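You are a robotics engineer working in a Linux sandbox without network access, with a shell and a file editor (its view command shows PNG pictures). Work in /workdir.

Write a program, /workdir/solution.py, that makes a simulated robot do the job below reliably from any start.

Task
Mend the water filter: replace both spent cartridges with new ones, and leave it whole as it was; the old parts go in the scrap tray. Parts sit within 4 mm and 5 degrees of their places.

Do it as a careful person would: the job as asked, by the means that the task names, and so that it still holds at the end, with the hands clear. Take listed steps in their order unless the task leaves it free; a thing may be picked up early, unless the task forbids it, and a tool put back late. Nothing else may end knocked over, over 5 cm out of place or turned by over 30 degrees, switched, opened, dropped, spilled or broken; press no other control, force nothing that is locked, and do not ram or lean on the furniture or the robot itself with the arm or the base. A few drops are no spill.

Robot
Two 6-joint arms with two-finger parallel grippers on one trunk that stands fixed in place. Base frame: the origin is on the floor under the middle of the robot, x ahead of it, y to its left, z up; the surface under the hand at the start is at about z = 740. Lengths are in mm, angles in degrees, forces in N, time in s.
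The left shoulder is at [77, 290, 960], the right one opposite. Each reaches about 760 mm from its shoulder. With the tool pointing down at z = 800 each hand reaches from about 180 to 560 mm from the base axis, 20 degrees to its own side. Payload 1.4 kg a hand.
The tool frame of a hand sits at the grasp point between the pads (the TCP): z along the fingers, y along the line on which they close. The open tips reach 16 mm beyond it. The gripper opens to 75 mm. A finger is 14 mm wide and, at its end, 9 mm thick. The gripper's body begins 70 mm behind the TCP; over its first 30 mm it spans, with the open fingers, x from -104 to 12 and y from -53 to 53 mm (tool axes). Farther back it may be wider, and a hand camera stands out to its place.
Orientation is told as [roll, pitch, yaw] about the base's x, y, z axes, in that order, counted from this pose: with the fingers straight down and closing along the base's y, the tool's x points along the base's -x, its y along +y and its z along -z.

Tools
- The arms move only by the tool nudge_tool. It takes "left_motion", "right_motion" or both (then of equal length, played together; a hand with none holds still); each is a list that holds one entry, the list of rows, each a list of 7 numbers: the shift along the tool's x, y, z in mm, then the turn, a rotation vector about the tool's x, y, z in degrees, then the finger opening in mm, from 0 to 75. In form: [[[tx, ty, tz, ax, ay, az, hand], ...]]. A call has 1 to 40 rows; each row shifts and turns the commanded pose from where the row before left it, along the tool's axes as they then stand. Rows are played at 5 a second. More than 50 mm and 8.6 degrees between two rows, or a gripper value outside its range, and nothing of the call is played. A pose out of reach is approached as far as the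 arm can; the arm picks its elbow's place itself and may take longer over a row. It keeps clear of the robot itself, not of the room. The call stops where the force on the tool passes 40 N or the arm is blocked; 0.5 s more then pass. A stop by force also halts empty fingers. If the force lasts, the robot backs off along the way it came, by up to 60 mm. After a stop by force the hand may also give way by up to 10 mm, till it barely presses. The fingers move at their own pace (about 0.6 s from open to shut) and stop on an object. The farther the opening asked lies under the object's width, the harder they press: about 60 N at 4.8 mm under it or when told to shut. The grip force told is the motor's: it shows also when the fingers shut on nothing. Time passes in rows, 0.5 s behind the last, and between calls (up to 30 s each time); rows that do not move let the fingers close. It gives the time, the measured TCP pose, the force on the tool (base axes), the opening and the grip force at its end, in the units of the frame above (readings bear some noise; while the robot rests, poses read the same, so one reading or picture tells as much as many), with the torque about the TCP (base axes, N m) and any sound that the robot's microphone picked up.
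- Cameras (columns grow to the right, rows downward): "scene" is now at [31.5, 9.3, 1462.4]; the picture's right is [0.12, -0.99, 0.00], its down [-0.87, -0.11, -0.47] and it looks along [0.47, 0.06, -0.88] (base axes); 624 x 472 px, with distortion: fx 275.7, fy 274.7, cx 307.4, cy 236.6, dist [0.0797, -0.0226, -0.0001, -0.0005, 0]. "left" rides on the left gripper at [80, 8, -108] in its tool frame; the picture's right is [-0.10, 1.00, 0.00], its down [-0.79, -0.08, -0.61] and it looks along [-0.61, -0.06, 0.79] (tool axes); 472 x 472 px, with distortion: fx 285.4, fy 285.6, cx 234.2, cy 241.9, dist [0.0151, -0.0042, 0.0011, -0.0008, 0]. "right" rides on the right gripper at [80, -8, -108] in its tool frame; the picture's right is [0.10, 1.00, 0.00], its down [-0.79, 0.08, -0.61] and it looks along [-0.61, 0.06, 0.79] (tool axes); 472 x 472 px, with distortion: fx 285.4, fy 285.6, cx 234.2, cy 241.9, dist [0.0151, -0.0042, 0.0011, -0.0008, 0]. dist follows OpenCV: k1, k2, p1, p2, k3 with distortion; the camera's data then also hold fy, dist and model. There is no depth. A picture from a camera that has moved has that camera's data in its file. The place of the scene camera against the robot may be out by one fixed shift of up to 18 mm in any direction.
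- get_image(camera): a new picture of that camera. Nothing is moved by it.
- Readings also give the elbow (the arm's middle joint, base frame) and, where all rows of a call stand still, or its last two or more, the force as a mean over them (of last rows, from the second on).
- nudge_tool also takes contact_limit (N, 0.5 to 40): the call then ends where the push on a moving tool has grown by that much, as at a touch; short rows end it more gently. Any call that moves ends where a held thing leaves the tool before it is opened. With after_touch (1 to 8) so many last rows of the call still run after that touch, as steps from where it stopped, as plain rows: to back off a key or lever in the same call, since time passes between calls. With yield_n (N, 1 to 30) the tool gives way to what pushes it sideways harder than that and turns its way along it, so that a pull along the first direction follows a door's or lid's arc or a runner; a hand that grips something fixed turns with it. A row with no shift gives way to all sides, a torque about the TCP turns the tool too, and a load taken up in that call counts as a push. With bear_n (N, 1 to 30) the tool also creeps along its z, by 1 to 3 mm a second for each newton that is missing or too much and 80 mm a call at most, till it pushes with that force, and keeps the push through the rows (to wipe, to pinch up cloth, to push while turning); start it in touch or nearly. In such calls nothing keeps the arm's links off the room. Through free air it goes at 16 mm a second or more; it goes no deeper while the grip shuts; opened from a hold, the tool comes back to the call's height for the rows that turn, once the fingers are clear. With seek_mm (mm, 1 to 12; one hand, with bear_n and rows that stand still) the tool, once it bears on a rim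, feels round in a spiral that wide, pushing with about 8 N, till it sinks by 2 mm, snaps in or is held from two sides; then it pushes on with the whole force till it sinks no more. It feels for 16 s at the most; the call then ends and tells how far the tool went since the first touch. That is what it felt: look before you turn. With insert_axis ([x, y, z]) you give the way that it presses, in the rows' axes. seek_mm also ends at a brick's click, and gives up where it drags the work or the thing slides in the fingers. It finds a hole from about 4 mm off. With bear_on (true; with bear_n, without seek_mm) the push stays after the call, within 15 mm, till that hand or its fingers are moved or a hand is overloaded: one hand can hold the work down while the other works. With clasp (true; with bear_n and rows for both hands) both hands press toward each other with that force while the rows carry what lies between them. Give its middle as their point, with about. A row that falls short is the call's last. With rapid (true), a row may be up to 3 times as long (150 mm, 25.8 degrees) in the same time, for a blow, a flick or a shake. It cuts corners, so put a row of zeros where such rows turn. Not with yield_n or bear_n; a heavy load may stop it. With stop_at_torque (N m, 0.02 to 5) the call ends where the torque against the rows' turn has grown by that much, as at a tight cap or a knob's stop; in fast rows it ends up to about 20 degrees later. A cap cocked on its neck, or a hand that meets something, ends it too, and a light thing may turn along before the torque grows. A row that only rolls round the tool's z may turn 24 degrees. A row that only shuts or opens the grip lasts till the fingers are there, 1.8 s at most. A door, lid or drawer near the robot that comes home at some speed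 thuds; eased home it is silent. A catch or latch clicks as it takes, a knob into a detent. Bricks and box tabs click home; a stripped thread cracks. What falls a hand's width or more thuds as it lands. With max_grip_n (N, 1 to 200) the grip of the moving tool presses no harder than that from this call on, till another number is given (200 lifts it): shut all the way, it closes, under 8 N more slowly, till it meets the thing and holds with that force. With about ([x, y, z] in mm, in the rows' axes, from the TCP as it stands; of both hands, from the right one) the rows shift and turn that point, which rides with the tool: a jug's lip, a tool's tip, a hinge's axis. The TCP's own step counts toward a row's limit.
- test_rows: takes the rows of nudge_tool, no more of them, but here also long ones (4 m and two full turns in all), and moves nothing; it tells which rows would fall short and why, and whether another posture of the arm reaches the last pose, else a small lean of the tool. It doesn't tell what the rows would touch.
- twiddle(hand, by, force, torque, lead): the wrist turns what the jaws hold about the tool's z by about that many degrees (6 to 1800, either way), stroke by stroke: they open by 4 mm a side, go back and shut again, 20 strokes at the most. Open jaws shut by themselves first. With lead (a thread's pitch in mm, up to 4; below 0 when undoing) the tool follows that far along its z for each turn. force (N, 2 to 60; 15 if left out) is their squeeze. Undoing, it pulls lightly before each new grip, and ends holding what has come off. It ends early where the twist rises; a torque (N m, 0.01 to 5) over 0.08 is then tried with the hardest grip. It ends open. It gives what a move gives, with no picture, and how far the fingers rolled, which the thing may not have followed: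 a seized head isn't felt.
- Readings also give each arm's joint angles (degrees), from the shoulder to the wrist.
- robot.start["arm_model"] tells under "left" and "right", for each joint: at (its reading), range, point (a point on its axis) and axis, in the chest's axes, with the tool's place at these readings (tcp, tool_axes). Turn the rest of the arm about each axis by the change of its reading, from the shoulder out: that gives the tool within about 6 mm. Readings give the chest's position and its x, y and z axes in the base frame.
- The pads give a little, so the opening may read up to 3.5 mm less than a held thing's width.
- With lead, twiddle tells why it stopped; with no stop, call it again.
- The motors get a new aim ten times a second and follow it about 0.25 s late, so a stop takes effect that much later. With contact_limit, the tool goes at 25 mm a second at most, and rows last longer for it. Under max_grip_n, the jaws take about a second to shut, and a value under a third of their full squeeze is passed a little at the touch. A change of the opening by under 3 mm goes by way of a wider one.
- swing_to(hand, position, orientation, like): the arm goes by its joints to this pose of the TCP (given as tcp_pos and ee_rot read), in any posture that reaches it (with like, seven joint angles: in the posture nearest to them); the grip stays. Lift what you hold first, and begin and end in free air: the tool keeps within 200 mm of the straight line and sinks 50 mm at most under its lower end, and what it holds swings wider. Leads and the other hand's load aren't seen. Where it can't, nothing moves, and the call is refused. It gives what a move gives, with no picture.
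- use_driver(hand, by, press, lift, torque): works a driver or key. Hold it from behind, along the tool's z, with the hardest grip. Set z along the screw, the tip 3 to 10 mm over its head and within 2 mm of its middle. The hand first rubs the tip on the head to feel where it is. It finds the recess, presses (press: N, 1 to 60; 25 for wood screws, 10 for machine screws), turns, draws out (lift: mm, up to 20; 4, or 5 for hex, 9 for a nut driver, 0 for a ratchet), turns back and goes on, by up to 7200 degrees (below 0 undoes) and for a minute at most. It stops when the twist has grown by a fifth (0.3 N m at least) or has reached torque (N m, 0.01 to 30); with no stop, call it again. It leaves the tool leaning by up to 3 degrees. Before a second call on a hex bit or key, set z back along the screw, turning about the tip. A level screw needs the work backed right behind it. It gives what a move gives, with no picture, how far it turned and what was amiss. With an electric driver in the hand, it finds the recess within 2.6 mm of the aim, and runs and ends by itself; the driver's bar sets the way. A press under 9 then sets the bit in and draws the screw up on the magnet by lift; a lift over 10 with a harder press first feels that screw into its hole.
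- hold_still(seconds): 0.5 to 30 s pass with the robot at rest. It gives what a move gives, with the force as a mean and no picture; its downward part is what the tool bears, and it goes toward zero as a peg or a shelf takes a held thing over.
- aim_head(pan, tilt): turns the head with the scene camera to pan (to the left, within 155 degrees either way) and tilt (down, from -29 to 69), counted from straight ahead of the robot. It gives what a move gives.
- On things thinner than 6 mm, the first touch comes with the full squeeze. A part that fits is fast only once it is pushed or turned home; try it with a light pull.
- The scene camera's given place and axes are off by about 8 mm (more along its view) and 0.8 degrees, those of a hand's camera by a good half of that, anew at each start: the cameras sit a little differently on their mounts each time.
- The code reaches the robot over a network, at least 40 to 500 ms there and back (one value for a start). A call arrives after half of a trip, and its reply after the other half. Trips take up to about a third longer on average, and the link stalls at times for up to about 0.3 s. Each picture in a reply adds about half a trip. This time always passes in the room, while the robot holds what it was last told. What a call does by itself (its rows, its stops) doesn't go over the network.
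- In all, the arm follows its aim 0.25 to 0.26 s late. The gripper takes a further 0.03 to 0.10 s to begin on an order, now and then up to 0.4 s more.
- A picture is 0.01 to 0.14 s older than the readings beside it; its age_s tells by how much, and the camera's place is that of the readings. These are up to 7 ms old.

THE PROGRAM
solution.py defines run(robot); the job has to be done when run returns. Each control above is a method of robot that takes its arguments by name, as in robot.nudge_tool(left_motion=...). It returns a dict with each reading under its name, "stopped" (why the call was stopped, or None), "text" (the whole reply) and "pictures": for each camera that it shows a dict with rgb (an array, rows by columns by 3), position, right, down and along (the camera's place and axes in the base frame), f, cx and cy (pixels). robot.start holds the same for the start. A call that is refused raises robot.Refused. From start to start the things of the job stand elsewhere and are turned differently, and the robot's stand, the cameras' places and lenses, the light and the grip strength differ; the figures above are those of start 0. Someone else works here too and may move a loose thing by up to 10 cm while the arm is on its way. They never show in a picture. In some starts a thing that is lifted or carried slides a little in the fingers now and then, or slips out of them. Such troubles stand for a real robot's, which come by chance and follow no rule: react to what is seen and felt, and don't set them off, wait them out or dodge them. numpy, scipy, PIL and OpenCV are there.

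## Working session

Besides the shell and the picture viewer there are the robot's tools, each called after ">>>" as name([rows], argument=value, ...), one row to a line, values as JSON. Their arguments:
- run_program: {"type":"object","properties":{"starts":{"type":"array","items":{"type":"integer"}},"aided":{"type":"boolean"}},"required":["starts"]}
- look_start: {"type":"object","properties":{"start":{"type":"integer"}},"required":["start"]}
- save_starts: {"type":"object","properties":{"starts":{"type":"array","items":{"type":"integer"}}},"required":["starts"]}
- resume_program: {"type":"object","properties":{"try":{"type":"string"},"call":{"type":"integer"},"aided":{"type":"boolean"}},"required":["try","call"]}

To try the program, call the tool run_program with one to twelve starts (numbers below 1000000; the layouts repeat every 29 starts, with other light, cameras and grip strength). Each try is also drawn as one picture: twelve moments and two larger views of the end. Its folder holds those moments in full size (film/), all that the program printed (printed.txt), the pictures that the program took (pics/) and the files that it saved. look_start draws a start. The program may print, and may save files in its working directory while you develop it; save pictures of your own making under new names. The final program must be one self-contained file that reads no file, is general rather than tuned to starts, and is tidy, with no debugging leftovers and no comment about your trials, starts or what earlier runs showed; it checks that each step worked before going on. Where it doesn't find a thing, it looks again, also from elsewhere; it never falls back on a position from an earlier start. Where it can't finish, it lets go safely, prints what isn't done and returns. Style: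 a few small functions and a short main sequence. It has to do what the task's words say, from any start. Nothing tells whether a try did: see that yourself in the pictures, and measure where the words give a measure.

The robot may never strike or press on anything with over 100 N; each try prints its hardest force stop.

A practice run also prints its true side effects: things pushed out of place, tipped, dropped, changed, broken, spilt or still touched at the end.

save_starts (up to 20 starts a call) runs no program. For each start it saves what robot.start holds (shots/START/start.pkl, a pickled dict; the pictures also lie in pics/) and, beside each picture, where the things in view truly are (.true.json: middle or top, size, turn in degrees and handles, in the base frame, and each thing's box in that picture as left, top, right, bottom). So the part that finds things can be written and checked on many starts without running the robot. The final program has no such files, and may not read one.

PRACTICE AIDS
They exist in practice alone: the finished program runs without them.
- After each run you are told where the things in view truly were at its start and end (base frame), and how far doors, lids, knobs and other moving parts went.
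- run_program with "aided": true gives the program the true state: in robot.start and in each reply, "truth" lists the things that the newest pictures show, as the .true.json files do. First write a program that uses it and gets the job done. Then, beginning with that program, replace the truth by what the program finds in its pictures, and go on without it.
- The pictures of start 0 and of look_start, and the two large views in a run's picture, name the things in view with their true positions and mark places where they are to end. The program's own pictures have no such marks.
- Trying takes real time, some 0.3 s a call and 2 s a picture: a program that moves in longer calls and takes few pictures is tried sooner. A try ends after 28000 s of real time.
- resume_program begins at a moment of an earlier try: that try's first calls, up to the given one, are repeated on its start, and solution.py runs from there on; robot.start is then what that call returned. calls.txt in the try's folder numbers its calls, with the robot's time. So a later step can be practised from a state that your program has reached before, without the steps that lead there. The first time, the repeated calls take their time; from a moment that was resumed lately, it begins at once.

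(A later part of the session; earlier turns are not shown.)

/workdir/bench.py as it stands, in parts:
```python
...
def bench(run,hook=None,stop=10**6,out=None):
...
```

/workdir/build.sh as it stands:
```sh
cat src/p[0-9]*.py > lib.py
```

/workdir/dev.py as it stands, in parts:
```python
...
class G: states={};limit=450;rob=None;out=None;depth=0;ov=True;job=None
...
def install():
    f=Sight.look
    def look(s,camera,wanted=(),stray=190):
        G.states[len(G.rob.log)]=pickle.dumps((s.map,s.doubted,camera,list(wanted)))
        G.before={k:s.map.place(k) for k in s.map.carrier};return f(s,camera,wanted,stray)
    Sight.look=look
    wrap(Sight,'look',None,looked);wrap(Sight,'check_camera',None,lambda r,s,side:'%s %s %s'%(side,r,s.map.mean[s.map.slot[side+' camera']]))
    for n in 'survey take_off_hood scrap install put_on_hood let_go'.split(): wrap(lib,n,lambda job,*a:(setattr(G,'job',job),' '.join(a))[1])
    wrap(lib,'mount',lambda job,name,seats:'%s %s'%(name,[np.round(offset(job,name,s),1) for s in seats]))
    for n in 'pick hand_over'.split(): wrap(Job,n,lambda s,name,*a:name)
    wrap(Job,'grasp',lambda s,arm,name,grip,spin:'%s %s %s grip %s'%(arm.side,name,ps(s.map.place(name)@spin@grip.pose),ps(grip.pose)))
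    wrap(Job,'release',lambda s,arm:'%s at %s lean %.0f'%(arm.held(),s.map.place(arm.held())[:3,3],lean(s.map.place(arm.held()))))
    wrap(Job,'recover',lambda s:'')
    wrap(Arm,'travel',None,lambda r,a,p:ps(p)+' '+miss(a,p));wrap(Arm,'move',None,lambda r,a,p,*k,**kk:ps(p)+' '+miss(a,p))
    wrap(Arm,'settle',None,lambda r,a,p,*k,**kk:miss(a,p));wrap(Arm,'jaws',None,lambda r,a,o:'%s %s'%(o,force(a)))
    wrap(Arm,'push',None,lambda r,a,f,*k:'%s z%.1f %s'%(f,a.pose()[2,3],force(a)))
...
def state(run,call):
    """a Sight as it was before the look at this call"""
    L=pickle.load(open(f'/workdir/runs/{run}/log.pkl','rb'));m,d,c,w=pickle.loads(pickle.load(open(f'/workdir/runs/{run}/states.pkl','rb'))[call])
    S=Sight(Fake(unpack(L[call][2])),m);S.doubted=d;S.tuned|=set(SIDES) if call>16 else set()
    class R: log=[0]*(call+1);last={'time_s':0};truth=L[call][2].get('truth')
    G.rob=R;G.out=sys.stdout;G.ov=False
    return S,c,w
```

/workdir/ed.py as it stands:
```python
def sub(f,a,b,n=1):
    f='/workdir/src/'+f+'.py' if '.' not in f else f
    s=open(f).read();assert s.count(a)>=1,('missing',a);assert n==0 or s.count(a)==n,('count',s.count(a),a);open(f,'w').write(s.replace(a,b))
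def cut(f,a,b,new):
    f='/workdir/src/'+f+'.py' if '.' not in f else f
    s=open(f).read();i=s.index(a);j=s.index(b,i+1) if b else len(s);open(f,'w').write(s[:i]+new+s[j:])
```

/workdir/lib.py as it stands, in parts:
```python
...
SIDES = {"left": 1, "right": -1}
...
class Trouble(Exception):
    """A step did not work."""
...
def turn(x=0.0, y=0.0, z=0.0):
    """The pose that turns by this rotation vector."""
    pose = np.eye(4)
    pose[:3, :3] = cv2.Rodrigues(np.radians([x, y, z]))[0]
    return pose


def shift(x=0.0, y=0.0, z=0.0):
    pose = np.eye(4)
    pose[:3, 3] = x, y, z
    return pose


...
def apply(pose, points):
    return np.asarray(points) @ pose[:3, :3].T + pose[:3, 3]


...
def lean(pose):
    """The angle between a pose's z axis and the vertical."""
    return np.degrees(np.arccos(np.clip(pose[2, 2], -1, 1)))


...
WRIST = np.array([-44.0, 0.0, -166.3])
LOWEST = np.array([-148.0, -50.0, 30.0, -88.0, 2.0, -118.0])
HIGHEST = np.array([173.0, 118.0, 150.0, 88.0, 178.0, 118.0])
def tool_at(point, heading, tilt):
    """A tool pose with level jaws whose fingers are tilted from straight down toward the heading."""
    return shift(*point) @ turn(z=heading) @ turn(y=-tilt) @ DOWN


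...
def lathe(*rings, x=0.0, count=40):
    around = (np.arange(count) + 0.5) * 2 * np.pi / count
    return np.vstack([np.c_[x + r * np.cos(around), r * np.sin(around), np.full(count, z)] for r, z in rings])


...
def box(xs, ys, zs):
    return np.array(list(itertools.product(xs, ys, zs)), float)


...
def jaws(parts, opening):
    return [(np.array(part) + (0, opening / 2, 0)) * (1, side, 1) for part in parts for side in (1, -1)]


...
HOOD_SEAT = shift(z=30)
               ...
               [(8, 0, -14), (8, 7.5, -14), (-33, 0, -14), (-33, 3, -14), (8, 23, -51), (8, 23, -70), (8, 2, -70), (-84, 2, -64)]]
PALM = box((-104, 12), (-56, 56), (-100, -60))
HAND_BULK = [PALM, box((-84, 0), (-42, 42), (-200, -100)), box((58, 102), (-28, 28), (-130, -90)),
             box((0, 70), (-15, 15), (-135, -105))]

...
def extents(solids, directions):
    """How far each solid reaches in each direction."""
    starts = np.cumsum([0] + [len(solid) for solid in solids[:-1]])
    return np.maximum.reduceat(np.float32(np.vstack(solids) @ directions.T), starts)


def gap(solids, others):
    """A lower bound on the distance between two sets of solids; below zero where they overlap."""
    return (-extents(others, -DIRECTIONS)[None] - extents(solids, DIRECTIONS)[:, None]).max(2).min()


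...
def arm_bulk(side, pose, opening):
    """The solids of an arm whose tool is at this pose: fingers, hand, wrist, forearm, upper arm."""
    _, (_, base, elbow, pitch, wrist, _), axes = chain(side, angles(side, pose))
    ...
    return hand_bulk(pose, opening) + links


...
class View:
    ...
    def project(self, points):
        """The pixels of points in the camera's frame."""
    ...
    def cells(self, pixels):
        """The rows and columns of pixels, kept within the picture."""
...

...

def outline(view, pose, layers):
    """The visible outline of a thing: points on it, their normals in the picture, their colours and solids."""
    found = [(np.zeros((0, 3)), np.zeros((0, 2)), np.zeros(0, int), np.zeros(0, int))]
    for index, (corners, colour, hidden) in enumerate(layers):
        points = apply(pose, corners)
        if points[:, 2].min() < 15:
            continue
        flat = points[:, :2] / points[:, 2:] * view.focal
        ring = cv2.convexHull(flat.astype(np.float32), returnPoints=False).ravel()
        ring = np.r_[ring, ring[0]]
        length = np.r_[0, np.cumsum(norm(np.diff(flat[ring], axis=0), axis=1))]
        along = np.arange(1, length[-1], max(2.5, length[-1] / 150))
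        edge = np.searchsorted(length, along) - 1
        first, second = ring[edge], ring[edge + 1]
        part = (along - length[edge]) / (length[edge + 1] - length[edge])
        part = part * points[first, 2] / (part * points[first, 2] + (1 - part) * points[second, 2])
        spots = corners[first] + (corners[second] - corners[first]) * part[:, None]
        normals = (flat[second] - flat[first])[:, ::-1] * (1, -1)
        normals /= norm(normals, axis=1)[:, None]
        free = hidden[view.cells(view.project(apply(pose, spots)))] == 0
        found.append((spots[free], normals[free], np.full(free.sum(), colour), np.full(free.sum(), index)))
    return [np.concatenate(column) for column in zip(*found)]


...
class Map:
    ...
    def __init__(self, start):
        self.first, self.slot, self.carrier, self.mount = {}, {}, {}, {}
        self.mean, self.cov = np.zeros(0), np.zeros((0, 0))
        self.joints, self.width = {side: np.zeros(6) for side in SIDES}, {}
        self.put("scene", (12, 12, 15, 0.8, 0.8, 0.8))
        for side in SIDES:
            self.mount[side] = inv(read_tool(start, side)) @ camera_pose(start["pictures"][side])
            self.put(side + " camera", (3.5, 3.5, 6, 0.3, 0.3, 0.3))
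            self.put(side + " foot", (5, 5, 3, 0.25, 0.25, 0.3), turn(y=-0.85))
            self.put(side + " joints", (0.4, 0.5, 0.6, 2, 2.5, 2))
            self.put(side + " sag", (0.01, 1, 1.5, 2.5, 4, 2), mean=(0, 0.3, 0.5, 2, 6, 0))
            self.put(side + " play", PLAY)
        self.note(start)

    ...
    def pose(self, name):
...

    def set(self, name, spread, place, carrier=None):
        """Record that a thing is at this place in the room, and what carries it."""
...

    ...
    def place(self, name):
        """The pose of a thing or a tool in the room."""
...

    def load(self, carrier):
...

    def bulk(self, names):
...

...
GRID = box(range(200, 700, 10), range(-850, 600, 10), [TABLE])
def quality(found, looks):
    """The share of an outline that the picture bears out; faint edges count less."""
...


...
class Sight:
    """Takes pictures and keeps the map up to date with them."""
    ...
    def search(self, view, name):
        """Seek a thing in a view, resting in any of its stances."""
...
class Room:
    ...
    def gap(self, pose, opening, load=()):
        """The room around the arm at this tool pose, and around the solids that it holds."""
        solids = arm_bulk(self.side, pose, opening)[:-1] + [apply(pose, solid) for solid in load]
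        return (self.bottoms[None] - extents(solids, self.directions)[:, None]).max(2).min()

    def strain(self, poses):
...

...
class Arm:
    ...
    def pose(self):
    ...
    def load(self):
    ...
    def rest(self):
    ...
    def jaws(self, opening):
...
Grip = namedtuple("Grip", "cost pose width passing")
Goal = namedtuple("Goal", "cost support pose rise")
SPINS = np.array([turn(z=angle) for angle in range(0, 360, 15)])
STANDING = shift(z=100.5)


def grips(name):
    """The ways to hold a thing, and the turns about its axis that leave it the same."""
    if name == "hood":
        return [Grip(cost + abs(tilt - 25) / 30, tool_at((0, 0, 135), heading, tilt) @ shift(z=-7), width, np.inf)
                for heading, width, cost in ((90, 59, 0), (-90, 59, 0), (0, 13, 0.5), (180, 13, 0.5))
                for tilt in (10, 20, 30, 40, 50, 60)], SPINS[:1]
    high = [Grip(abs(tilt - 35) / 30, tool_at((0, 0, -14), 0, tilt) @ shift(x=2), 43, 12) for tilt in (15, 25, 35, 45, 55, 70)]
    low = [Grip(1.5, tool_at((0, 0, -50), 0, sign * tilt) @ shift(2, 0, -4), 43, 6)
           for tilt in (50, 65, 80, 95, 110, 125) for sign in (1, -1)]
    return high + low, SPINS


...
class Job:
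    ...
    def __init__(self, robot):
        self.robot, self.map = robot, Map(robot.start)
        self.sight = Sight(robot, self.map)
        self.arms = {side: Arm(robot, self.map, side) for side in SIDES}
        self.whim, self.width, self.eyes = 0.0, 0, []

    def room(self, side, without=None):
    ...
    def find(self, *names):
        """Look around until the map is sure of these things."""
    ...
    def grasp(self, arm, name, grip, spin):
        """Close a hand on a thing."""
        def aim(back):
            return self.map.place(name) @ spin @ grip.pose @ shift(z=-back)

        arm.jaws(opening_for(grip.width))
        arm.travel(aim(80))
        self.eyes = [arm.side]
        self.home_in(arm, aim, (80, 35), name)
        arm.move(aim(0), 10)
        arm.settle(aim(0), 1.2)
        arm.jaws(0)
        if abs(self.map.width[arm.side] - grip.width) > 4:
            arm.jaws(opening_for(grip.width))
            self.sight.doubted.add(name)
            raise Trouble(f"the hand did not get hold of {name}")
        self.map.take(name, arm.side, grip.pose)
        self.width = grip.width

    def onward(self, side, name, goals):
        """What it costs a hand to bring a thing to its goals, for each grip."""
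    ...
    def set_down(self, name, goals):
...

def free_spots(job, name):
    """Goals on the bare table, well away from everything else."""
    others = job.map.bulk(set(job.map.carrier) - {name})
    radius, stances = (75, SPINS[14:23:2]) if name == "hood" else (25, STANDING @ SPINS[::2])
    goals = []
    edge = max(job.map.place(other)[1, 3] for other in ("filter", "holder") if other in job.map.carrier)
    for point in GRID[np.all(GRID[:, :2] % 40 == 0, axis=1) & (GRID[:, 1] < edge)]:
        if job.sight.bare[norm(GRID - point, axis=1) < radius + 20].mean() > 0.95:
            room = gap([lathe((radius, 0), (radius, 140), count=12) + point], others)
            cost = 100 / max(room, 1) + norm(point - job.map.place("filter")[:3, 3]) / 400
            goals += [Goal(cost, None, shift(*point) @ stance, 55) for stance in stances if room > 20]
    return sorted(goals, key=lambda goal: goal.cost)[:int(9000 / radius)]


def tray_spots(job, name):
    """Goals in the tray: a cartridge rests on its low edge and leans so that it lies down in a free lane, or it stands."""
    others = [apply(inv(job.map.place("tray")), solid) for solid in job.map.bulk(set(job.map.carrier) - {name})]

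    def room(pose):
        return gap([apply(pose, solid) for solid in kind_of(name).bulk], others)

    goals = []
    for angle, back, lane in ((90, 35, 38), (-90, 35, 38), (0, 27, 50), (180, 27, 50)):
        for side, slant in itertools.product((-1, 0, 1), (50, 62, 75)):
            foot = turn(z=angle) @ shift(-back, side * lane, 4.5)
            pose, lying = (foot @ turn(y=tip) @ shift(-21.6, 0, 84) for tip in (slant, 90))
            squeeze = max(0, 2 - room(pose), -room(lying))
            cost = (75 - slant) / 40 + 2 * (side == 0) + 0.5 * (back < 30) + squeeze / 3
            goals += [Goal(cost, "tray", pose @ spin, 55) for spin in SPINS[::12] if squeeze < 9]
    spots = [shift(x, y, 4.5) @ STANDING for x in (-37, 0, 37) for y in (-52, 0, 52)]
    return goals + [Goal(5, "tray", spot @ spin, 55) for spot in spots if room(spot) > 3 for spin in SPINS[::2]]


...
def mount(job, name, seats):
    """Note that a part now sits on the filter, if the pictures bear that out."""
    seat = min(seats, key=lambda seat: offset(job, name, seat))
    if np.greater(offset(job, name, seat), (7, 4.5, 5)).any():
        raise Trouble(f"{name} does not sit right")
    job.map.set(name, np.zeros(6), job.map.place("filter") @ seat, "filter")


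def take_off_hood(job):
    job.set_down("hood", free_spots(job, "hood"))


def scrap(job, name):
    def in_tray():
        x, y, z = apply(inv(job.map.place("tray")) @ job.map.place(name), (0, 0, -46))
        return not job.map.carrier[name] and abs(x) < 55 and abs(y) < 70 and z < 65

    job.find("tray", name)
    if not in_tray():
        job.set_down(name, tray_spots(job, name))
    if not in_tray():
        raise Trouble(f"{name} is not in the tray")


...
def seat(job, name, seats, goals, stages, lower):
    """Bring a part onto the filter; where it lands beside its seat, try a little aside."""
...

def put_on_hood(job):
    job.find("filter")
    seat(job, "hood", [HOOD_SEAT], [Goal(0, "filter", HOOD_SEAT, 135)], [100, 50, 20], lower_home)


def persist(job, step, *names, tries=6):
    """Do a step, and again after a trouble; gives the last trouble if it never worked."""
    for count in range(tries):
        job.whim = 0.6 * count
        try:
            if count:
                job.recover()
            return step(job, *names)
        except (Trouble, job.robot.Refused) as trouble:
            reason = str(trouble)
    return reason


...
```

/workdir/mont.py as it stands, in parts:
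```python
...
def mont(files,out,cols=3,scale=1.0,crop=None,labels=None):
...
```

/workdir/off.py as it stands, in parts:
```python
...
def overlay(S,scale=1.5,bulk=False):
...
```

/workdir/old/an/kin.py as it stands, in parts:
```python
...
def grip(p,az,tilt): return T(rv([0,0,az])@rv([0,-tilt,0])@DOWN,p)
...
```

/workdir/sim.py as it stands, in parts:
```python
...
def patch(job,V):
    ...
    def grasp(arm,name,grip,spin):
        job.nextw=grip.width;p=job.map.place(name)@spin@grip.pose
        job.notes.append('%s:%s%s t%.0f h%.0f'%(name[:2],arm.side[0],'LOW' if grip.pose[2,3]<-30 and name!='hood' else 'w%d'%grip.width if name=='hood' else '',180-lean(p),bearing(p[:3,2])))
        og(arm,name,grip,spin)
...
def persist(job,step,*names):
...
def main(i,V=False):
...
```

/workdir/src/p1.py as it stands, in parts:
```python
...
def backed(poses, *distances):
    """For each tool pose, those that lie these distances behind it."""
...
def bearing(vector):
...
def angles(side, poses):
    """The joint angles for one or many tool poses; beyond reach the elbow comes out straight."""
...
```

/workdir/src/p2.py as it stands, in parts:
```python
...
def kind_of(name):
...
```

```bash
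cd /workdir && cat > e.py <<'E'
from ed import *
sub('p1','LOWEST = np.array([-148.0, -50.0,','LOWEST = np.array([-148.0, -75.0,')
sub('p6','''        solids = arm_bulk(self.side, pose, opening)[:-1] + [apply(pose, solid) for solid in load]
        return (self.bottoms[None] - extents(solids, self.directions)[:, None]).max(2).min()
''','''        *solids, upper_arm = arm_bulk(self.side, pose, opening)
        reaches = extents(solids + [apply(pose, solid) for solid in load], self.directions)
        return min((self.bottoms[None] - reaches[:, None]).max(2).min(), gap([apply(pose, CAMERA)], [upper_arm]))
''')
sub('p2','''PALM = box((-104, 12), (-56, 56), (-100, -60))
HAND_BULK = [PALM, box((-84, 0), (-42, 42), (-200, -100)), box((58, 102), (-28, 28), (-130, -90)),
             box((0, 70), (-15, 15), (-135, -105))]''','''CAMERA = box((58, 102), (-28, 28), (-130, -90))
HAND_BULK = [box((-104, 12), (-56, 56), (-100, -60)), box((-84, 0), (-42, 42), (-200, -100)),
             box((0, 70), (-15, 15), (-135, -105)), CAMERA]''')
E
python3 e.py; sh build.sh; grep -n PALM lib.py; cat > hb.py <<'E'
"""in-hand errors at each look, replayed"""
from bench import *
def one(run):
    info={};of=lib.fit;ofo=Sight.follow;cur=[None,[]]
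    def fit(view,guess,looks,others,doubt,reach):
        f=of(view,guess,looks,others,doubt,reach);cur[1].append(quality(f,looks));return f
    def follow(s,v,n):
        cur[1]=[];r=ofo(s,v,n)
        if s.map.carrier[n]: info[len(G.rob.log)-1]=(cur[1][0],max(cur[1]))
        return r
    lib.fit,Sight.follow=fit,follow
    try: rows=bench(run)
    finally: lib.fit,Sight.follow=of,ofo
    L=pickle.load(open(f'runs/{run}/log.pkl','rb'));out=[]
    for k,c,seen,car,E,d in rows:
        for t in car:
            if car[t] in SIDES and t in E and 'filter' in E and k in info:
                e=E[t][0]-E['filter'][0]*(1,1,0);z=[x for x in L[k][2]['truth'] if x['name']=='water filter'][0]['centre']
                last=L[k+1][0]!='get_image' and not any(x[0]=='get_image' for x in L[k+1:k+5])
                out.append((run,k,t,car[t]==c,t in seen,*info[k],e,E[t][1],last and 'filter' in seen and c!=car[t]))
    return out
if __name__=='__main__':
    tag=sys.argv[1];R=[]
    for run in sys.argv[2:]: R+=one(run)
    pickle.dump(R,open(f'/tmp/hb_{tag}.pkl','wb'))
E
cat > hb.sh <<'E'
export OMP_NUM_THREADS=1
i=0; for r in "$@"; do i=$((i+1)); if [ $((i%2)) = 1 ]; then A="$A $r"; else B="$B $r"; fi; done
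python3 hb.py a $A & python3 hb.py b $B; wait
python3 - <<'F'
import pickle,numpy as np
np.set_printoptions(precision=2,suppress=True,linewidth=200)
R=pickle.load(open('/tmp/hb_a.pkl','rb'))+pickle.load(open('/tmp/hb_b.pkl','rb'))
for kind in ('hood','spent','fresh'):
  for own in (1,0):
    X=[r for r in R if r[2].startswith(kind) and r[3]==own]
    print(kind,own,len(X),'seen %.2f'%np.mean([r[4] for r in X]),'q',np.percentile([r[5] for r in X],[5,25,50,90]),'best',np.percentile([r[6] for r in X],[5,25,50]),'tilt',np.percentile([abs(r[8]) for r in X],[50,90,98]))
X=[r for r in R if r[9] and r[2][0]!='s']
for kind in 'fh':
    Y=[r for r in X if r[2][0]==kind]
    print(kind,len(Y),'lateral',np.percentile([np.hypot(*r[7][:2]) for r in Y],[50,75,90,100]),'z',np.percentile([abs(r[7][2]) for r in Y],[50,90,100]),'tilt',np.percentile([abs(r[8]) for r in Y],[50,90,100]))
print([(r[0][4:].replace('start',''),r[1],r[2][0],r[7].round(1).tolist(),round(r[8],1)) for r in X if np.hypot(*r[7][:2])>2.8 or abs(r[8])>2])
F
E
time sh hb.sh 020_start{40,41,42,43,44,46,48,49,50,53,54} 019_start22
```

```text
hood 1 98 seen 0.99 q [0.82 0.87 0.89 0.93] best [0.84 0.87 0.9 ] tilt [0.35 1.01 1.34]
hood 0 48 seen 0.81 q [0.37 0.6  0.67 0.79] best [0.42 0.6  0.7 ] tilt [0.41 0.91 1.52]
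spent 1 76 seen 1.00 q [0.58 0.74 0.76 0.9 ] best [0.69 0.75 0.76] tilt [0.45 1.36 2.59]
spent 0 52 seen 0.88 q [0.41 0.6  0.73 0.86] best [0.46 0.69 0.79] tilt [0.38 1.17 1.78]
fresh 1 100 seen 1.00 q [0.57 0.62 0.63 0.66] best [0.6  0.63 0.64] tilt [0.52 0.93 4.53]
fresh 0 74 seen 1.00 q [0.55 0.7  0.76 0.83] best [0.65 0.72 0.77] tilt [0.53 0.91 2.56]
f 39 lateral [0.82 1.05 1.61 4.65] z [1.56 2.54 4.41] tilt [0.56 0.9  3.35]
h 16 lateral [1.06 1.64 2.12 2.5 ] z [2.43 3.35 5.14] tilt [0.38 0.92 1.6 ]
[('50', 208, 'f', [4.1, -2.1, -4.4], np.float64(-3.3))]
real	9m9.605s
user	17m16.245s
sys	0m2.237s
```

```bash
cd /workdir && grep "look.*fr.*in hand" runs/020_start40/trace.txt | cut -c1-100 | head -4; cat > q.py <<'E'
from dev import *
ims=[]
import re
def first(run,n):
    return [int(l.split()[0]) for l in open(f'runs/{run}/trace.txt') if re.search(r'look.*fr\d\S*\[in hand',l)][n]
for run,k in (('020_start40',first('020_start40',0)),('020_start41',first('020_start41',1)),('020_start50',194),('020_start50',199)):
    S,c,w=state(run,k);S.look(c,w);im=overlay(S,2.5);ims.append(im[100:900,330:860])
mont(ims,'v/a.png',4,1)
E
python3 q.py
```

```text
134  325   =look left fr1[in hand [ -2.4   0.  -15.6] l0] fr2 ERR 
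139  340   =look left fir sp1 hod try fr1(1,2,-2|0)[in hand [ -2.6   0.  -15.4] l1] ERR hood(0,-7,1|
140  340   =look right fir let fr1(0,-2,-0|1)[in hand [ -3.    0.1 -15.4] l0] fr2 ERR 
146  351   =look left fir sp1 hod try fr1[in hand [ -3.    0.1 -15.1] l0] ERR hood(0,-7,1|1)
134    0  =look left fr1[in hand [ -2.4   0.  -15.6] l0] fr2 ERR 
129    0  =look left fir try let fr1[in hand [ -1.5   0.  -16.7] l0] DOUBT {'spent 2'} ERR 
194    0  =look right fir let hor fr2(3,4,-2|6)[in hand [ -4.6  -0.3 -13. ] l55] ERR 
199    0  =look right fir fr2(3,0,-1|1)[in hand [ -6.1  -0.1 -12.7] l1] ERR fresh2(1,0,-5|-5)
```

View /workdir/v/a.png

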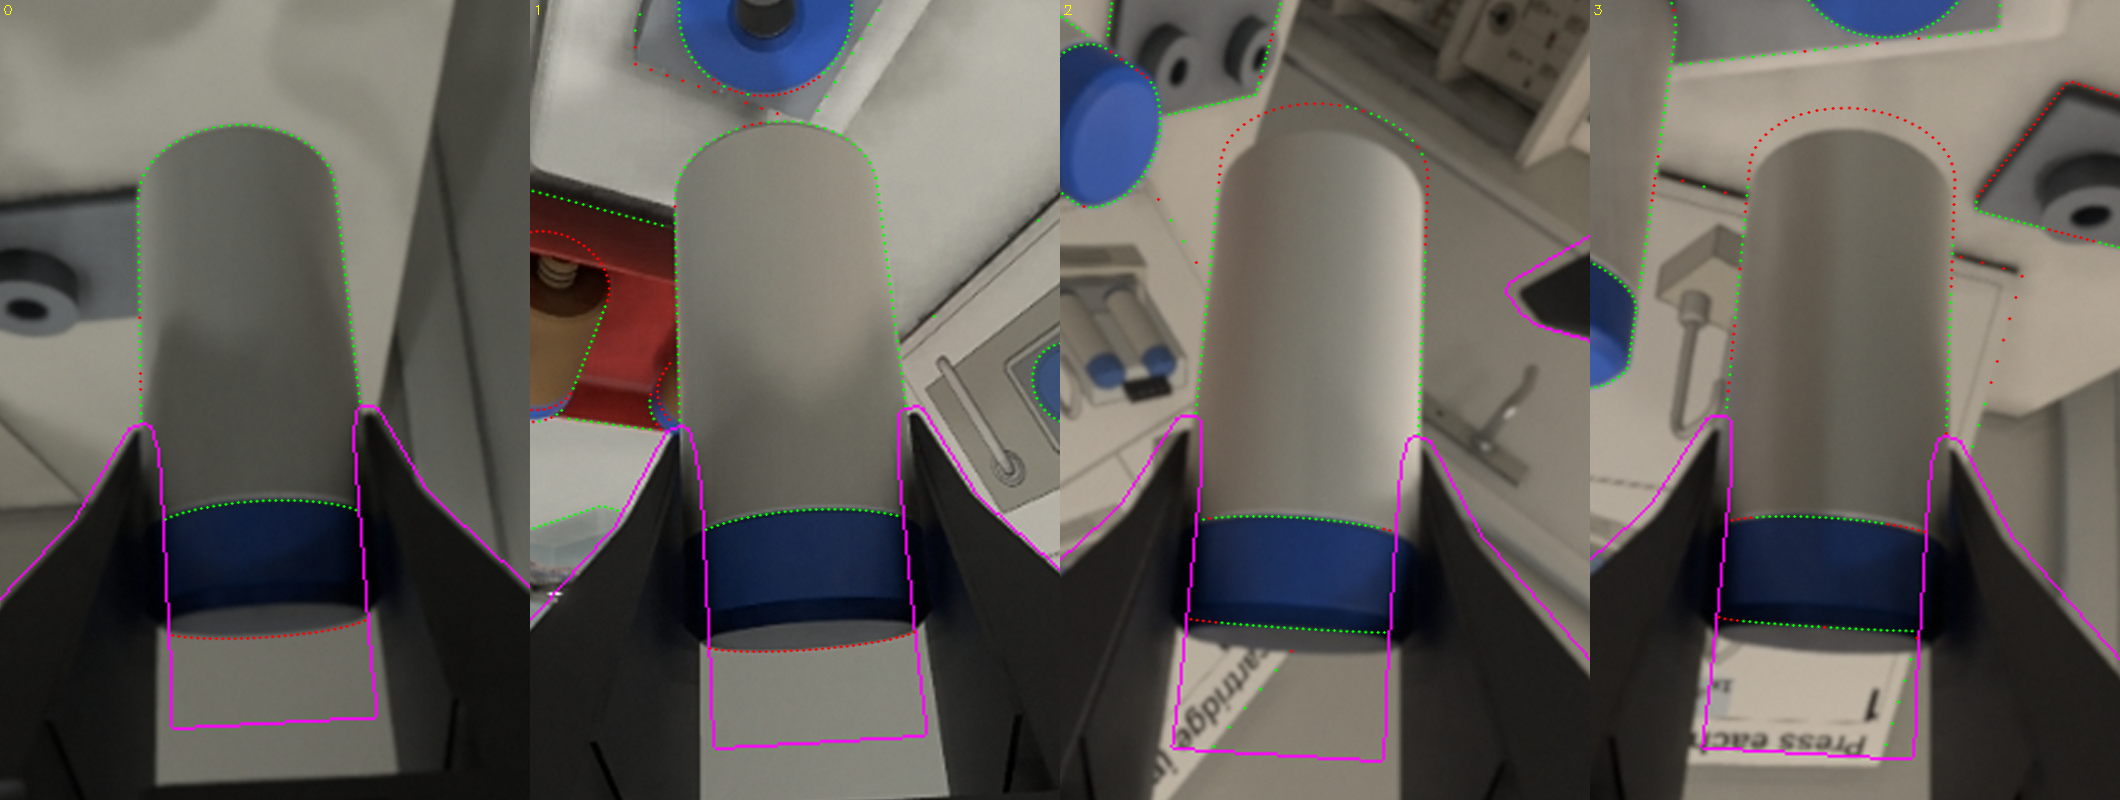

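```bash
cd /workdir && cat > e.py <<'E'
from ed import *
sub('p3','''        free = hidden[view.cells(view.project(apply(pose, spots)))] == 0
''','''        free = (hidden[view.cells(view.project(apply(pose, spots)))] == 0) & ~glaring(pose, corners, spots)
''')
sub('p3','''def outline(view, pose, layers):''','''def glaring(pose, corners, spots):
    """Which spots lie on a solid's top face while that is seen so flat that it mirrors the room."""
    top, eye = corners[:, 2].max(), -pose[:3, 3] @ pose[:3, :3]
    return (spots[:, 2] > top - 0.1) & (-0.05 < (eye[2] - top) / norm(eye - corners[0]) < 0.28)


def outline(view, pose, layers):''')
E
python3 e.py; sh build.sh; time sh hb.sh 020_start{40,41,42,43,44,46,48,49,50,53,54} 019_start22
```

```text
hood 1 98 seen 1.00 q [0.82 0.87 0.89 0.93] best [0.85 0.87 0.89] tilt [0.38 1.05 1.42]
hood 0 48 seen 0.83 q [0.36 0.56 0.67 0.76] best [0.41 0.6  0.68] tilt [0.5  1.06 1.5 ]
spent 1 76 seen 1.00 q [0.68 0.82 0.93 0.95] best [0.72 0.85 0.93] tilt [0.41 1.47 2.72]
spent 0 52 seen 0.87 q [0.42 0.61 0.75 0.87] best [0.44 0.68 0.78] tilt [0.41 1.37 2.12]
fresh 1 100 seen 1.00 q [0.71 0.85 0.88 0.91] best [0.72 0.85 0.88] tilt [0.48 0.9  1.12]
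fresh 0 74 seen 1.00 q [0.62 0.71 0.74 0.83] best [0.67 0.72 0.77] tilt [0.52 0.85 0.99]
f 39 lateral [0.8  1.09 1.43 2.14] z [1.72 2.43 2.96] tilt [0.5  0.85 1.02]
h 16 lateral [1.08 1.65 2.14 2.71] z [2.79 3.51 5.32] tilt [0.49 0.98 1.75]
[]
real	8m27.143s
user	16m21.863s
sys	0m2.376s
```

```bash
cd /workdir && cat > e.py <<'E'
from ed import *
sub('p8','''STANDING = shift(z=100.5)
''','''STANDING = shift(z=100.5)
MAKESHIFT = 8
''')
sub('p8','''        return [Grip(cost + abs(tilt - 25) / 30, tool_at((0, 0, 135), heading, tilt) @ shift(z=-7), width, np.inf)
                for heading, width, cost in ((90, 59, 0), (-90, 59, 0), (0, 13, 0.5), (180, 13, 0.5))
                for tilt in (10, 20, 30, 40, 50, 60)], SPINS[:1]
''','''        tilts = [(tilt, abs(tilt - 25) / 30) for tilt in range(10, 61, 10)] + [(tilt, MAKESHIFT) for tilt in (-50, -40, 75, 90)]
        return [Grip(cost + extra, tool_at((0, 0, 135), heading, tilt) @ shift(z=-7), width, np.inf)
                for heading, width, cost in ((90, 59, 0), (-90, 59, 0), (0, 13, 0.5), (180, 13, 0.5))
                for tilt, extra in tilts], SPINS[:1]
''')
sub('p8','self.whim, self.width, self.eyes = 0.0, 0, []','self.whim, self.grip, self.eyes = 0.0, None, []')
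sub('p8','self.width = grip.width','self.grip = grip')
sub('p8','''        arm.jaws(0)
        if abs(self.map.width[arm.side] - grip.width) > 4:''','''        self.grip = grip
        arm.jaws(0)
        if abs(self.map.width[arm.side] - grip.width) > 4:''')
sub('p8','''grip.pose)
        self.grip = grip
''','''grip.pose)
''')
sub('p8','self.width','self.grip.width',0)
cut('p9','def free_spots(job, name):','def tray_spots','''def free_spots(job, name):
    """Goals on the bare table, well away from everything else."""
    others = job.map.bulk(set(job.map.carrier) - {name})
    radius, stance = (75, np.eye(4)) if name == "hood" else (25, STANDING)
    edge, spots = max(job.map.place(other)[1, 3] for other in ("filter", "holder") if other in job.map.carrier), []
    for point in GRID[np.all(GRID[:, :2] % 40 == 0, axis=1) & (GRID[:, 1] < edge)]:
        if job.sight.bare[norm(GRID - point, axis=1) < radius + 20].mean() > 0.95:
            room = gap([lathe((radius, 0), (radius, 140), count=12) + point], others)
            spots += [(100 / room + norm(point - job.map.place("filter")[:3, 3]) / 400, *point)] if room > 20 else []
    return [Goal(cost + 3 * (spin[1, 0] > -0.4), None, shift(*point) @ spin @ stance, 55)
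            for cost, *point in sorted(spots)[:25] for spin in SPINS[::2]]


''')
cut('p9','def take_off_hood(job):','def scrap','''def take_off_hood(job):
    def stands_clear(room):
        others = job.map.bulk(set(job.map.carrier) - {"hood"})
        return not job.map.carrier["hood"] and lean(job.map.place("hood")) < 8 and gap(job.map.bulk(["hood"]), others) > room

    job.find("hood")
    if not stands_clear(60):
        job.set_down("hood", free_spots(job, "hood"))
    if not stands_clear(-5):
        raise Trouble("the hood does not stand clear")


''')
cut('p9','def put_on_hood(job):','def persist','''def put_on_hood(job):
    """Put the hood back; one that has fallen over is first stood up."""
    job.find("filter", "hood")
    if job.grip.cost >= MAKESHIFT if job.map.carrier["hood"] else lean(job.map.place("hood")) > 25:
        take_off_hood(job)
    seats = [HOOD_SEAT, HOOD_SEAT @ turn(z=180)]
    goals = [Goal(MAKESHIFT * rank, "filter", pose, 135) for rank, pose in enumerate(seats)]
    seat(job, "hood", seats[:1], goals, [100, 50, 20], lower_home)


''')
sub('p9','(7, 4.5, 5)','(6, 4.5, 4)')
sub('sim.py','job.nextw=grip.width;','job.nextw=grip.width;')
E
python3 e.py; sh build.sh; grep -n "grip.width\|self.grip" lib.py | head -20; cat > q.py <<'E'
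from dev import *
import glob
for run in sorted(glob.glob('runs/01[5-9]_start*')+glob.glob('runs/02*_start*')):
    L=pickle.load(open(run+'/log.pkl','rb'));last={};out=[]
    for k,(m,kw,r) in enumerate(L):
        if 'truth' not in r or m not in('get_image','start'): continue
        for t in r['truth']:
            if 'centre' not in t: continue
            c=np.array(t['centre']);n=t['name'];P=last.setdefault(n,[])
            if n in('fresh cartridge','spent cartridge'):
                if c[2]<800 and n[0]=='f' and not any(norm(c-p)<8 for p in P):
                    P.append(c)
                    if len(P)>2: out.append((k,n[:5],c.round().tolist()))
            elif n!='filter hood' or c[2]<815:
                if P and norm(c-P[-1])>12: out.append((k,n,(c-P[-1]).round().tolist()))
                P.append(c)
    if out: print(run[5:],out[:4])
E
python3 q.py
```

```text
1008:        self.whim, self.grip, self.eyes = 0.0, None, []
1080:        arm.jaws(opening_for(grip.width))
1086:        self.grip = grip
1088:        if abs(self.map.width[arm.side] - grip.width) > 4:
1089:            arm.jaws(opening_for(grip.width))
1097:        return np.array([grip.cost + delivery(room, grip.pose, grip.width, goals)[0] for grip in grips(name)[0]])
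1113:                cost, index = room.best(CHANCE.random(len(spins)) * self.whim, paths, opening_for(grip.width))
1177:            index = delivery(self.room(arm.side), inv(self.map.pose(name)), self.grip.width, goals)[1]
1208:        arm.jaws(opening_for(self.grip.width) - 6)
1233:            if arm.held() and abs(self.map.width[arm.side] - self.grip.width) > 4:
1236:                arm.jaws(opening_for(self.grip.width))
017_start22 [(302, 'fresh', [330.0, -362.0, 794.0])]
018_start0 [(165, 'fresh', [357.0, 277.0, 797.0])]
018_start1 [(148, 'fresh', [399.0, 234.0, 762.0]), (216, 'fresh', [485.0, 522.0, 22.0])]
018_start22 [(272, 'filter hood', [44.0, 38.0, 0.0])]
019_start8 [(281, 'filter hood', [1.0, -41.0, 0.0])]
020_start48 [(68, 'filter hood', [2.0, -44.0, 0.0])]
```

```bash
cd /workdir && cat > sim2.py <<'E'
"""kinematic test: a hood that lies on the table"""
import sim
from sim import *
def trial(i,seed):
    rng=np.random.default_rng(seed)
    def run(robot):
        job=lib.Job(robot);job.sight.look('scene')
        for a in job.arms.values(): a.rest()
        f=job.map.place('filter')[:3,3]
        while 1:
            p=shift(f[0]+rng.uniform(-80,150),f[1]+rng.uniform(-560,-200),740)@turn(z=rng.uniform(0,360))@shift(0,60,29.5)@turn(x=rng.choice([90,-90])*0+90)
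            if gap([apply(p,s) for s in kind_of('hood').bulk],job.map.bulk(set(job.map.carrier)-{'hood'}))>3: break
        job.map.set('hood',np.zeros(6),p);job.notes.append('lying %s handle->%.0f:'%(p[:2,3].round(),bearing(p[:3,2])))
        for n in SPENT: job.map.set(n,np.zeros(6),job.map.place(n),'filter')
        lib.persist(job,lib.put_on_hood)
    lib.run=run;sim.main(i)
for i in sys.argv[1:]:
    for s in range(3): trial(int(i),int(i)*10+s)
E
export OMP_NUM_THREADS=1; python3 sim2.py 16 0 9 13 20 > /tmp/a 2>&1 & python3 sim2.py 3 7 12 17 25 > /tmp/b 2>&1; wait; cat /tmp/a /tmp/b | cut -c1-200
```

```text
   FAIL put_on_hood () no hand can take hood
16 2s rows 34 looks 1 lying [ 436. -449.] handle->37:
16 5s rows 298 looks 20 lying [ 531. -466.] handle->-165: ho:rw59 t40 h15 ->(440,-475) t50 h-90 l0| ho:rw59 t40 h-90 eye t40 h-38 ->(413,16) t40 h1 l0|
   FAIL put_on_hood () no hand can take hood
16 2s rows 34 looks 1 lying [ 402. -497.] handle->142:
   FAIL put_on_hood () no hand can take hood
0 2s rows 35 looks 1 lying [ 444. -423.] handle->-75:
0 5s rows 290 looks 20 lying [ 438. -397.] handle->-152: ho:rw59 t40 h28 ->(475,-477) t50 h-30 l0| ho:rw59 t30 h-30 eye t40 h-44 ->(390,-17) t30 h-14 l0|
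0 4s rows 291 looks 20 lying [ 428. -447.] handle->-157: ho:rw59 t40 h23 ->(475,-477) t50 h-30 l0| ho:rw59 t30 h-30 eye t40 h-44 ->(390,-17) t30 h-14 l0|
9 5s rows 299 looks 20 lying [ 587. -547.] handle->162: ho:rw59 t40 h-18 ->(440,-475) t50 h-90 l0| ho:rw59 t40 h-90 eye t55 h-39 ->(445,-14) t40 h3 l0|
9 6s rows 290 looks 20 lying [ 602. -484.] handle->117: ho:rw59 t30 h-63 ->(555,-477) t60 h-30 l0| ho:rw59 t40 h-30 eye t55 h-39 ->(445,-14) t40 h3 l0|
   FAIL put_on_hood () no hand can take hood
9 2s rows 34 looks 1 lying [ 460. -582.] handle->36:
   FAIL put_on_hood () no hand can take hood
13 1s rows 36 looks 1 lying [ 404. -581.] handle->20:
   FAIL put_on_hood () no hand can take hood
13 2s rows 36 looks 1 lying [ 518. -506.] handle->-111:
   FAIL put_on_hood () no hand can take hood
13 2s rows 36 looks 1 lying [ 583. -454.] handle->-95:
20 6s rows 311 looks 20 lying [ 318. -617.] handle->43: ho:rw59 t15 h-137 ->(554,-517) t75 h-30 l0| ho:rw59 t30 h-30 eye t40 h-49 ->(352,-38) t30 h-6 l0|
   FAIL put_on_hood () no hand can take hood
20 2s rows 34 looks 1 lying [ 499. -465.] handle->86:
20 6s rows 319 looks 20 lying [ 499. -470.] handle->-121: ho:rw59 t15 h59 ->(554,-517) t75 h-30 l0| ho:rw59 t30 h-30 eye t40 h-49 ->(352,-38) t30 h-6 l0|
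   FAIL put_on_hood () no hand can take hood
3 2s rows 23 looks 1 lying [ 417. -510.] handle->123:
3 6s rows 299 looks 20 lying [ 620. -607.] handle->152: ho:rw59 t50 h-28 ->(402,-516) t40 h-120 l0| ho:rw59 t30 h-120 eye t55 h-42 ->(435,-43) t30 h6 l0|
   FAIL put_on_hood () no hand can take hood
3 2s rows 23 looks 1 lying [ 406. -566.] handle->129:
   FAIL put_on_hood () no hand can take hood
7 3s rows 35 looks 1 lying [ 447. -348.] handle->-15:
   FAIL put_on_hood () no hand can take hood
7 2s rows 35 looks 1 lying [ 453. -335.] handle->-176:
   FAIL put_on_hood () no hand can take hood
7 3s rows 35 looks 1 lying [ 468. -520.] handle->-7:
   FAIL put_on_hood () no hand can take hood
12 3s rows 37 looks 1 lying [ 519. -499.] handle->0:
12 6s rows 296 looks 20 lying [ 582. -385.] handle->-153: ho:rw59 t40 h27 ->(440,-435) t50 h-90 l0| ho:rw59 t50 h-90 eye t55 h-53 ->(458,41) t50 h-0 l0|
   FAIL put_on_hood () no hand can take hood
12 2s rows 37 looks 1 lying [ 531. -499.] handle->46:
   FAIL put_on_hood () no hand can take hood
17 2s rows 24 looks 1 lying [ 552. -655.] handle->34:
   FAIL put_on_hood () no hand can take hood
17 2s rows 24 looks 1 lying [ 493. -632.] handle->46:
   FAIL put_on_hood () no hand can take hood
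17 2s rows 24 looks 1 lying [ 477. -570.] handle->62:
   FAIL put_on_hood () no hand can take hood
25 2s rows 34 looks 1 lying [ 369. -527.] handle->128:
25 5s rows 318 looks 20 lying [ 356. -421.] handle->-20: ho:rw59 t0 h70 ->(514,-443) t90 h30 l0| ho:rw13 t30 h-60 eye t40 h-43 ->(353,24) t30 h88 l0|
25 4s rows 292 looks 20 lying [ 328. -570.] handle->94: ho:rw59 t40 h-86 ->(475,-437) t50 h-30 l0| ho:rw59 t30 h-30 eye t40 h-43 ->(349,28) t30 h-2 l0|
```

```bash
cd /workdir && cat > q.py <<'E'
import sim
from sim import *
def trial(i,x,y,h):
    def run(robot):
        job=lib.Job(robot);job.sight.look('scene')
        for a in job.arms.values(): a.rest()
        p=shift(x,y,740+29.5)@turn(z=h+90)@turn(x=90)
        job.map.set('hood',np.zeros(6),p);goals=free_spots(job,'hood');print(len(goals),'goals',sorted({tuple(g.pose[:2,3].astype(int).tolist()) for g in goals}))
        room=job.room('right','hood');on=job.onward('right','hood',goals)
        for g,o in list(zip(grips('hood')[0],on))[:20]:
            P=backed(p@g.pose,0,40,80,0);P[3,2,3]+=55
            if P[0][2,2]<-.2: print('%5.1f tilt %3.0f'%(o,180-lean(g.pose)),g.cost>7,'gap',np.array([room.gap(q,75) for q in P]),'strain',room.strain(P),angles('right',P[0]).round())
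    lib.run=run;sim.main(i)
trial(16,436,-449,37);trial(13,518,-506,-111);trial(17,493,-632,46)
E
python3 q.py | cut -c1-220
```

```text
168 goals [(400, -480), (400, -440), (440, -480), (440, -440), (480, -480), (480, -440), (520, -480), (520, -440), (560, -480), (560, -440), (560, -400), (600, -480), (600, -440), (600, -400)]
 15.0 tilt  50 True gap [-40.4 -56.9 -63.5 -40.4] strain [inf inf inf inf] [ -2.  87.  14. 113. 114. 148.]
 14.8 tilt  40 True gap [-43.1 -62.8 -69.7 -43.1] strain [inf inf inf inf] [ -0.  89.  14. 120. 118. 154.]
  4.0 tilt  20 False gap [-87.8 -95.5 -90.8 -87.8] strain [inf inf inf inf] [  4. 102.  14. 131. 121. -13.]
  4.6 tilt  30 False gap [-86.5 -96.9 -92.5 -86.5] strain [inf inf inf inf] [  3.  99.  14. 123. 119. -18.]
  6.3 tilt  40 False gap [-80.9 -96.6 -90.  -80.9] strain [inf inf inf inf] [  3.  95.  14. 115. 116. -24.]
  6.6 tilt  50 False gap [-71.1 -87.7 -89.4 -64.9] strain [inf inf inf inf] [  2.  92.  14. 108. 112. -28.]
  7.1 tilt  60 False gap [-52.8 -60.1 -70.8 -38.5] strain [inf inf inf inf] [  1.  90.  14. 102. 107. -32.]
 14.3 tilt  75 True gap [-34.3 -30.7 -27.1 -15.5] strain [inf inf inf inf] [ -2.  86.  14.  92.  99. -38.]
 15.6 tilt  90 True gap [-11.4   2.2  15.9   7.4] strain [1.1 1.8 inf inf] [ -5.  71.  39.  70.  90. -42.]
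16 2s rows 34 looks 1 
252 goals [(400, -520), (400, -480), (440, -520), (440, -480), (480, -520), (480, -480), (520, -520), (520, -480), (560, -520), (560, -480), (600, -520), (600, -480), (600, -440), (640, -520), (640, -480), (640, -440), (
 15.1 tilt  50 True gap [19.  49.6 80.3 74. ] strain [inf inf inf inf] [ -47.   86.   14.  100.   55. -122.]
 12.3 tilt  40 True gap [13.7 39.4 65.1 68.7] strain [inf inf inf inf] [ -49.   88.   14.  107.   47. -130.]
  4.1 tilt  20 False gap [-45.3 -31.6 -18.    9.7] strain [inf inf inf inf] [-55. 102.  14. 122.  39.  27.]
  4.4 tilt  30 False gap [-27.1  -7.1  12.9  27.9] strain [inf inf inf inf] [-55.  98.  14. 112.  44.  37.]
  5.6 tilt  40 False gap [-7.1 18.6 44.3 47.9] strain [inf inf inf inf] [-54.  95.  14. 104.  50.  45.]
  6.5 tilt  50 False gap [14.  44.6 75.3 69. ] strain [inf inf inf inf] [-53.  92.  14.  98.  57.  51.]
  6.9 tilt  60 False gap [20.9 55.6 90.2 75.9] strain [inf inf inf inf] [-51.  89.  14.  93.  64.  56.]
 13.9 tilt  75 True gap [21.1 59.7 98.3 76.1] strain [inf inf inf inf] [-48.  86.  14.  87.  77.  63.]
 14.6 tilt  90 True gap [ 20.5  60.5 100.5  75.5] strain [inf inf inf inf] [-43.  84.  14.  82.  90.  68.]
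13 2s rows 36 looks 1 
288 goals [(440, -600), (440, -560), (440, -520), (480, -600), (480, -560), (480, -520), (520, -600), (520, -560), (520, -520), (560, -600), (560, -560), (560, -520), (600, -600), (600, -560), (600, -520), (640, -600), (
 14.9 tilt  50 True gap [19.  49.6 50.8 74. ] strain [inf inf inf inf] [-17.  86.  14. 101. 125. 123.]
 14.7 tilt  40 True gap [13.7 39.4 40.4 68.7] strain [inf inf inf inf] [-15.  88.  14. 108. 132. 131.]
  5.9 tilt  20 False gap [-45.3 -31.6 -18.   -0.5] strain [inf inf inf inf] [ -9. 101.  14. 123. 141. -26.]
  5.8 tilt  30 False gap [-27.1  -7.1 -12.1  27.9] strain [inf inf inf inf] [-10.  97.  14. 113. 136. -36.]
  6.1 tilt  40 False gap [-7.1 18.6  0.1 44.9] strain [inf inf inf inf] [-11.  94.  14. 105. 130. -44.]
  6.4 tilt  50 False gap [14.  37.2 18.4 58.1] strain [inf inf inf inf] [-12.  92.  14.  99. 123. -51.]
  6.8 tilt  60 False gap [20.9 55.6 53.1 75.9] strain [inf inf inf inf] [-13.  89.  14.  93. 115. -56.]
 13.7 tilt  75 True gap [21.1 59.7 93.7 76.1] strain [inf inf inf inf] [-16.  86.  14.  87. 103. -61.]
 14.0 tilt  90 True gap [ 20.5  60.5 100.5  75.5] strain [inf inf inf inf] [-20.  84.  14.  82.  90. -66.]
17 2s rows 24 looks 1 
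```

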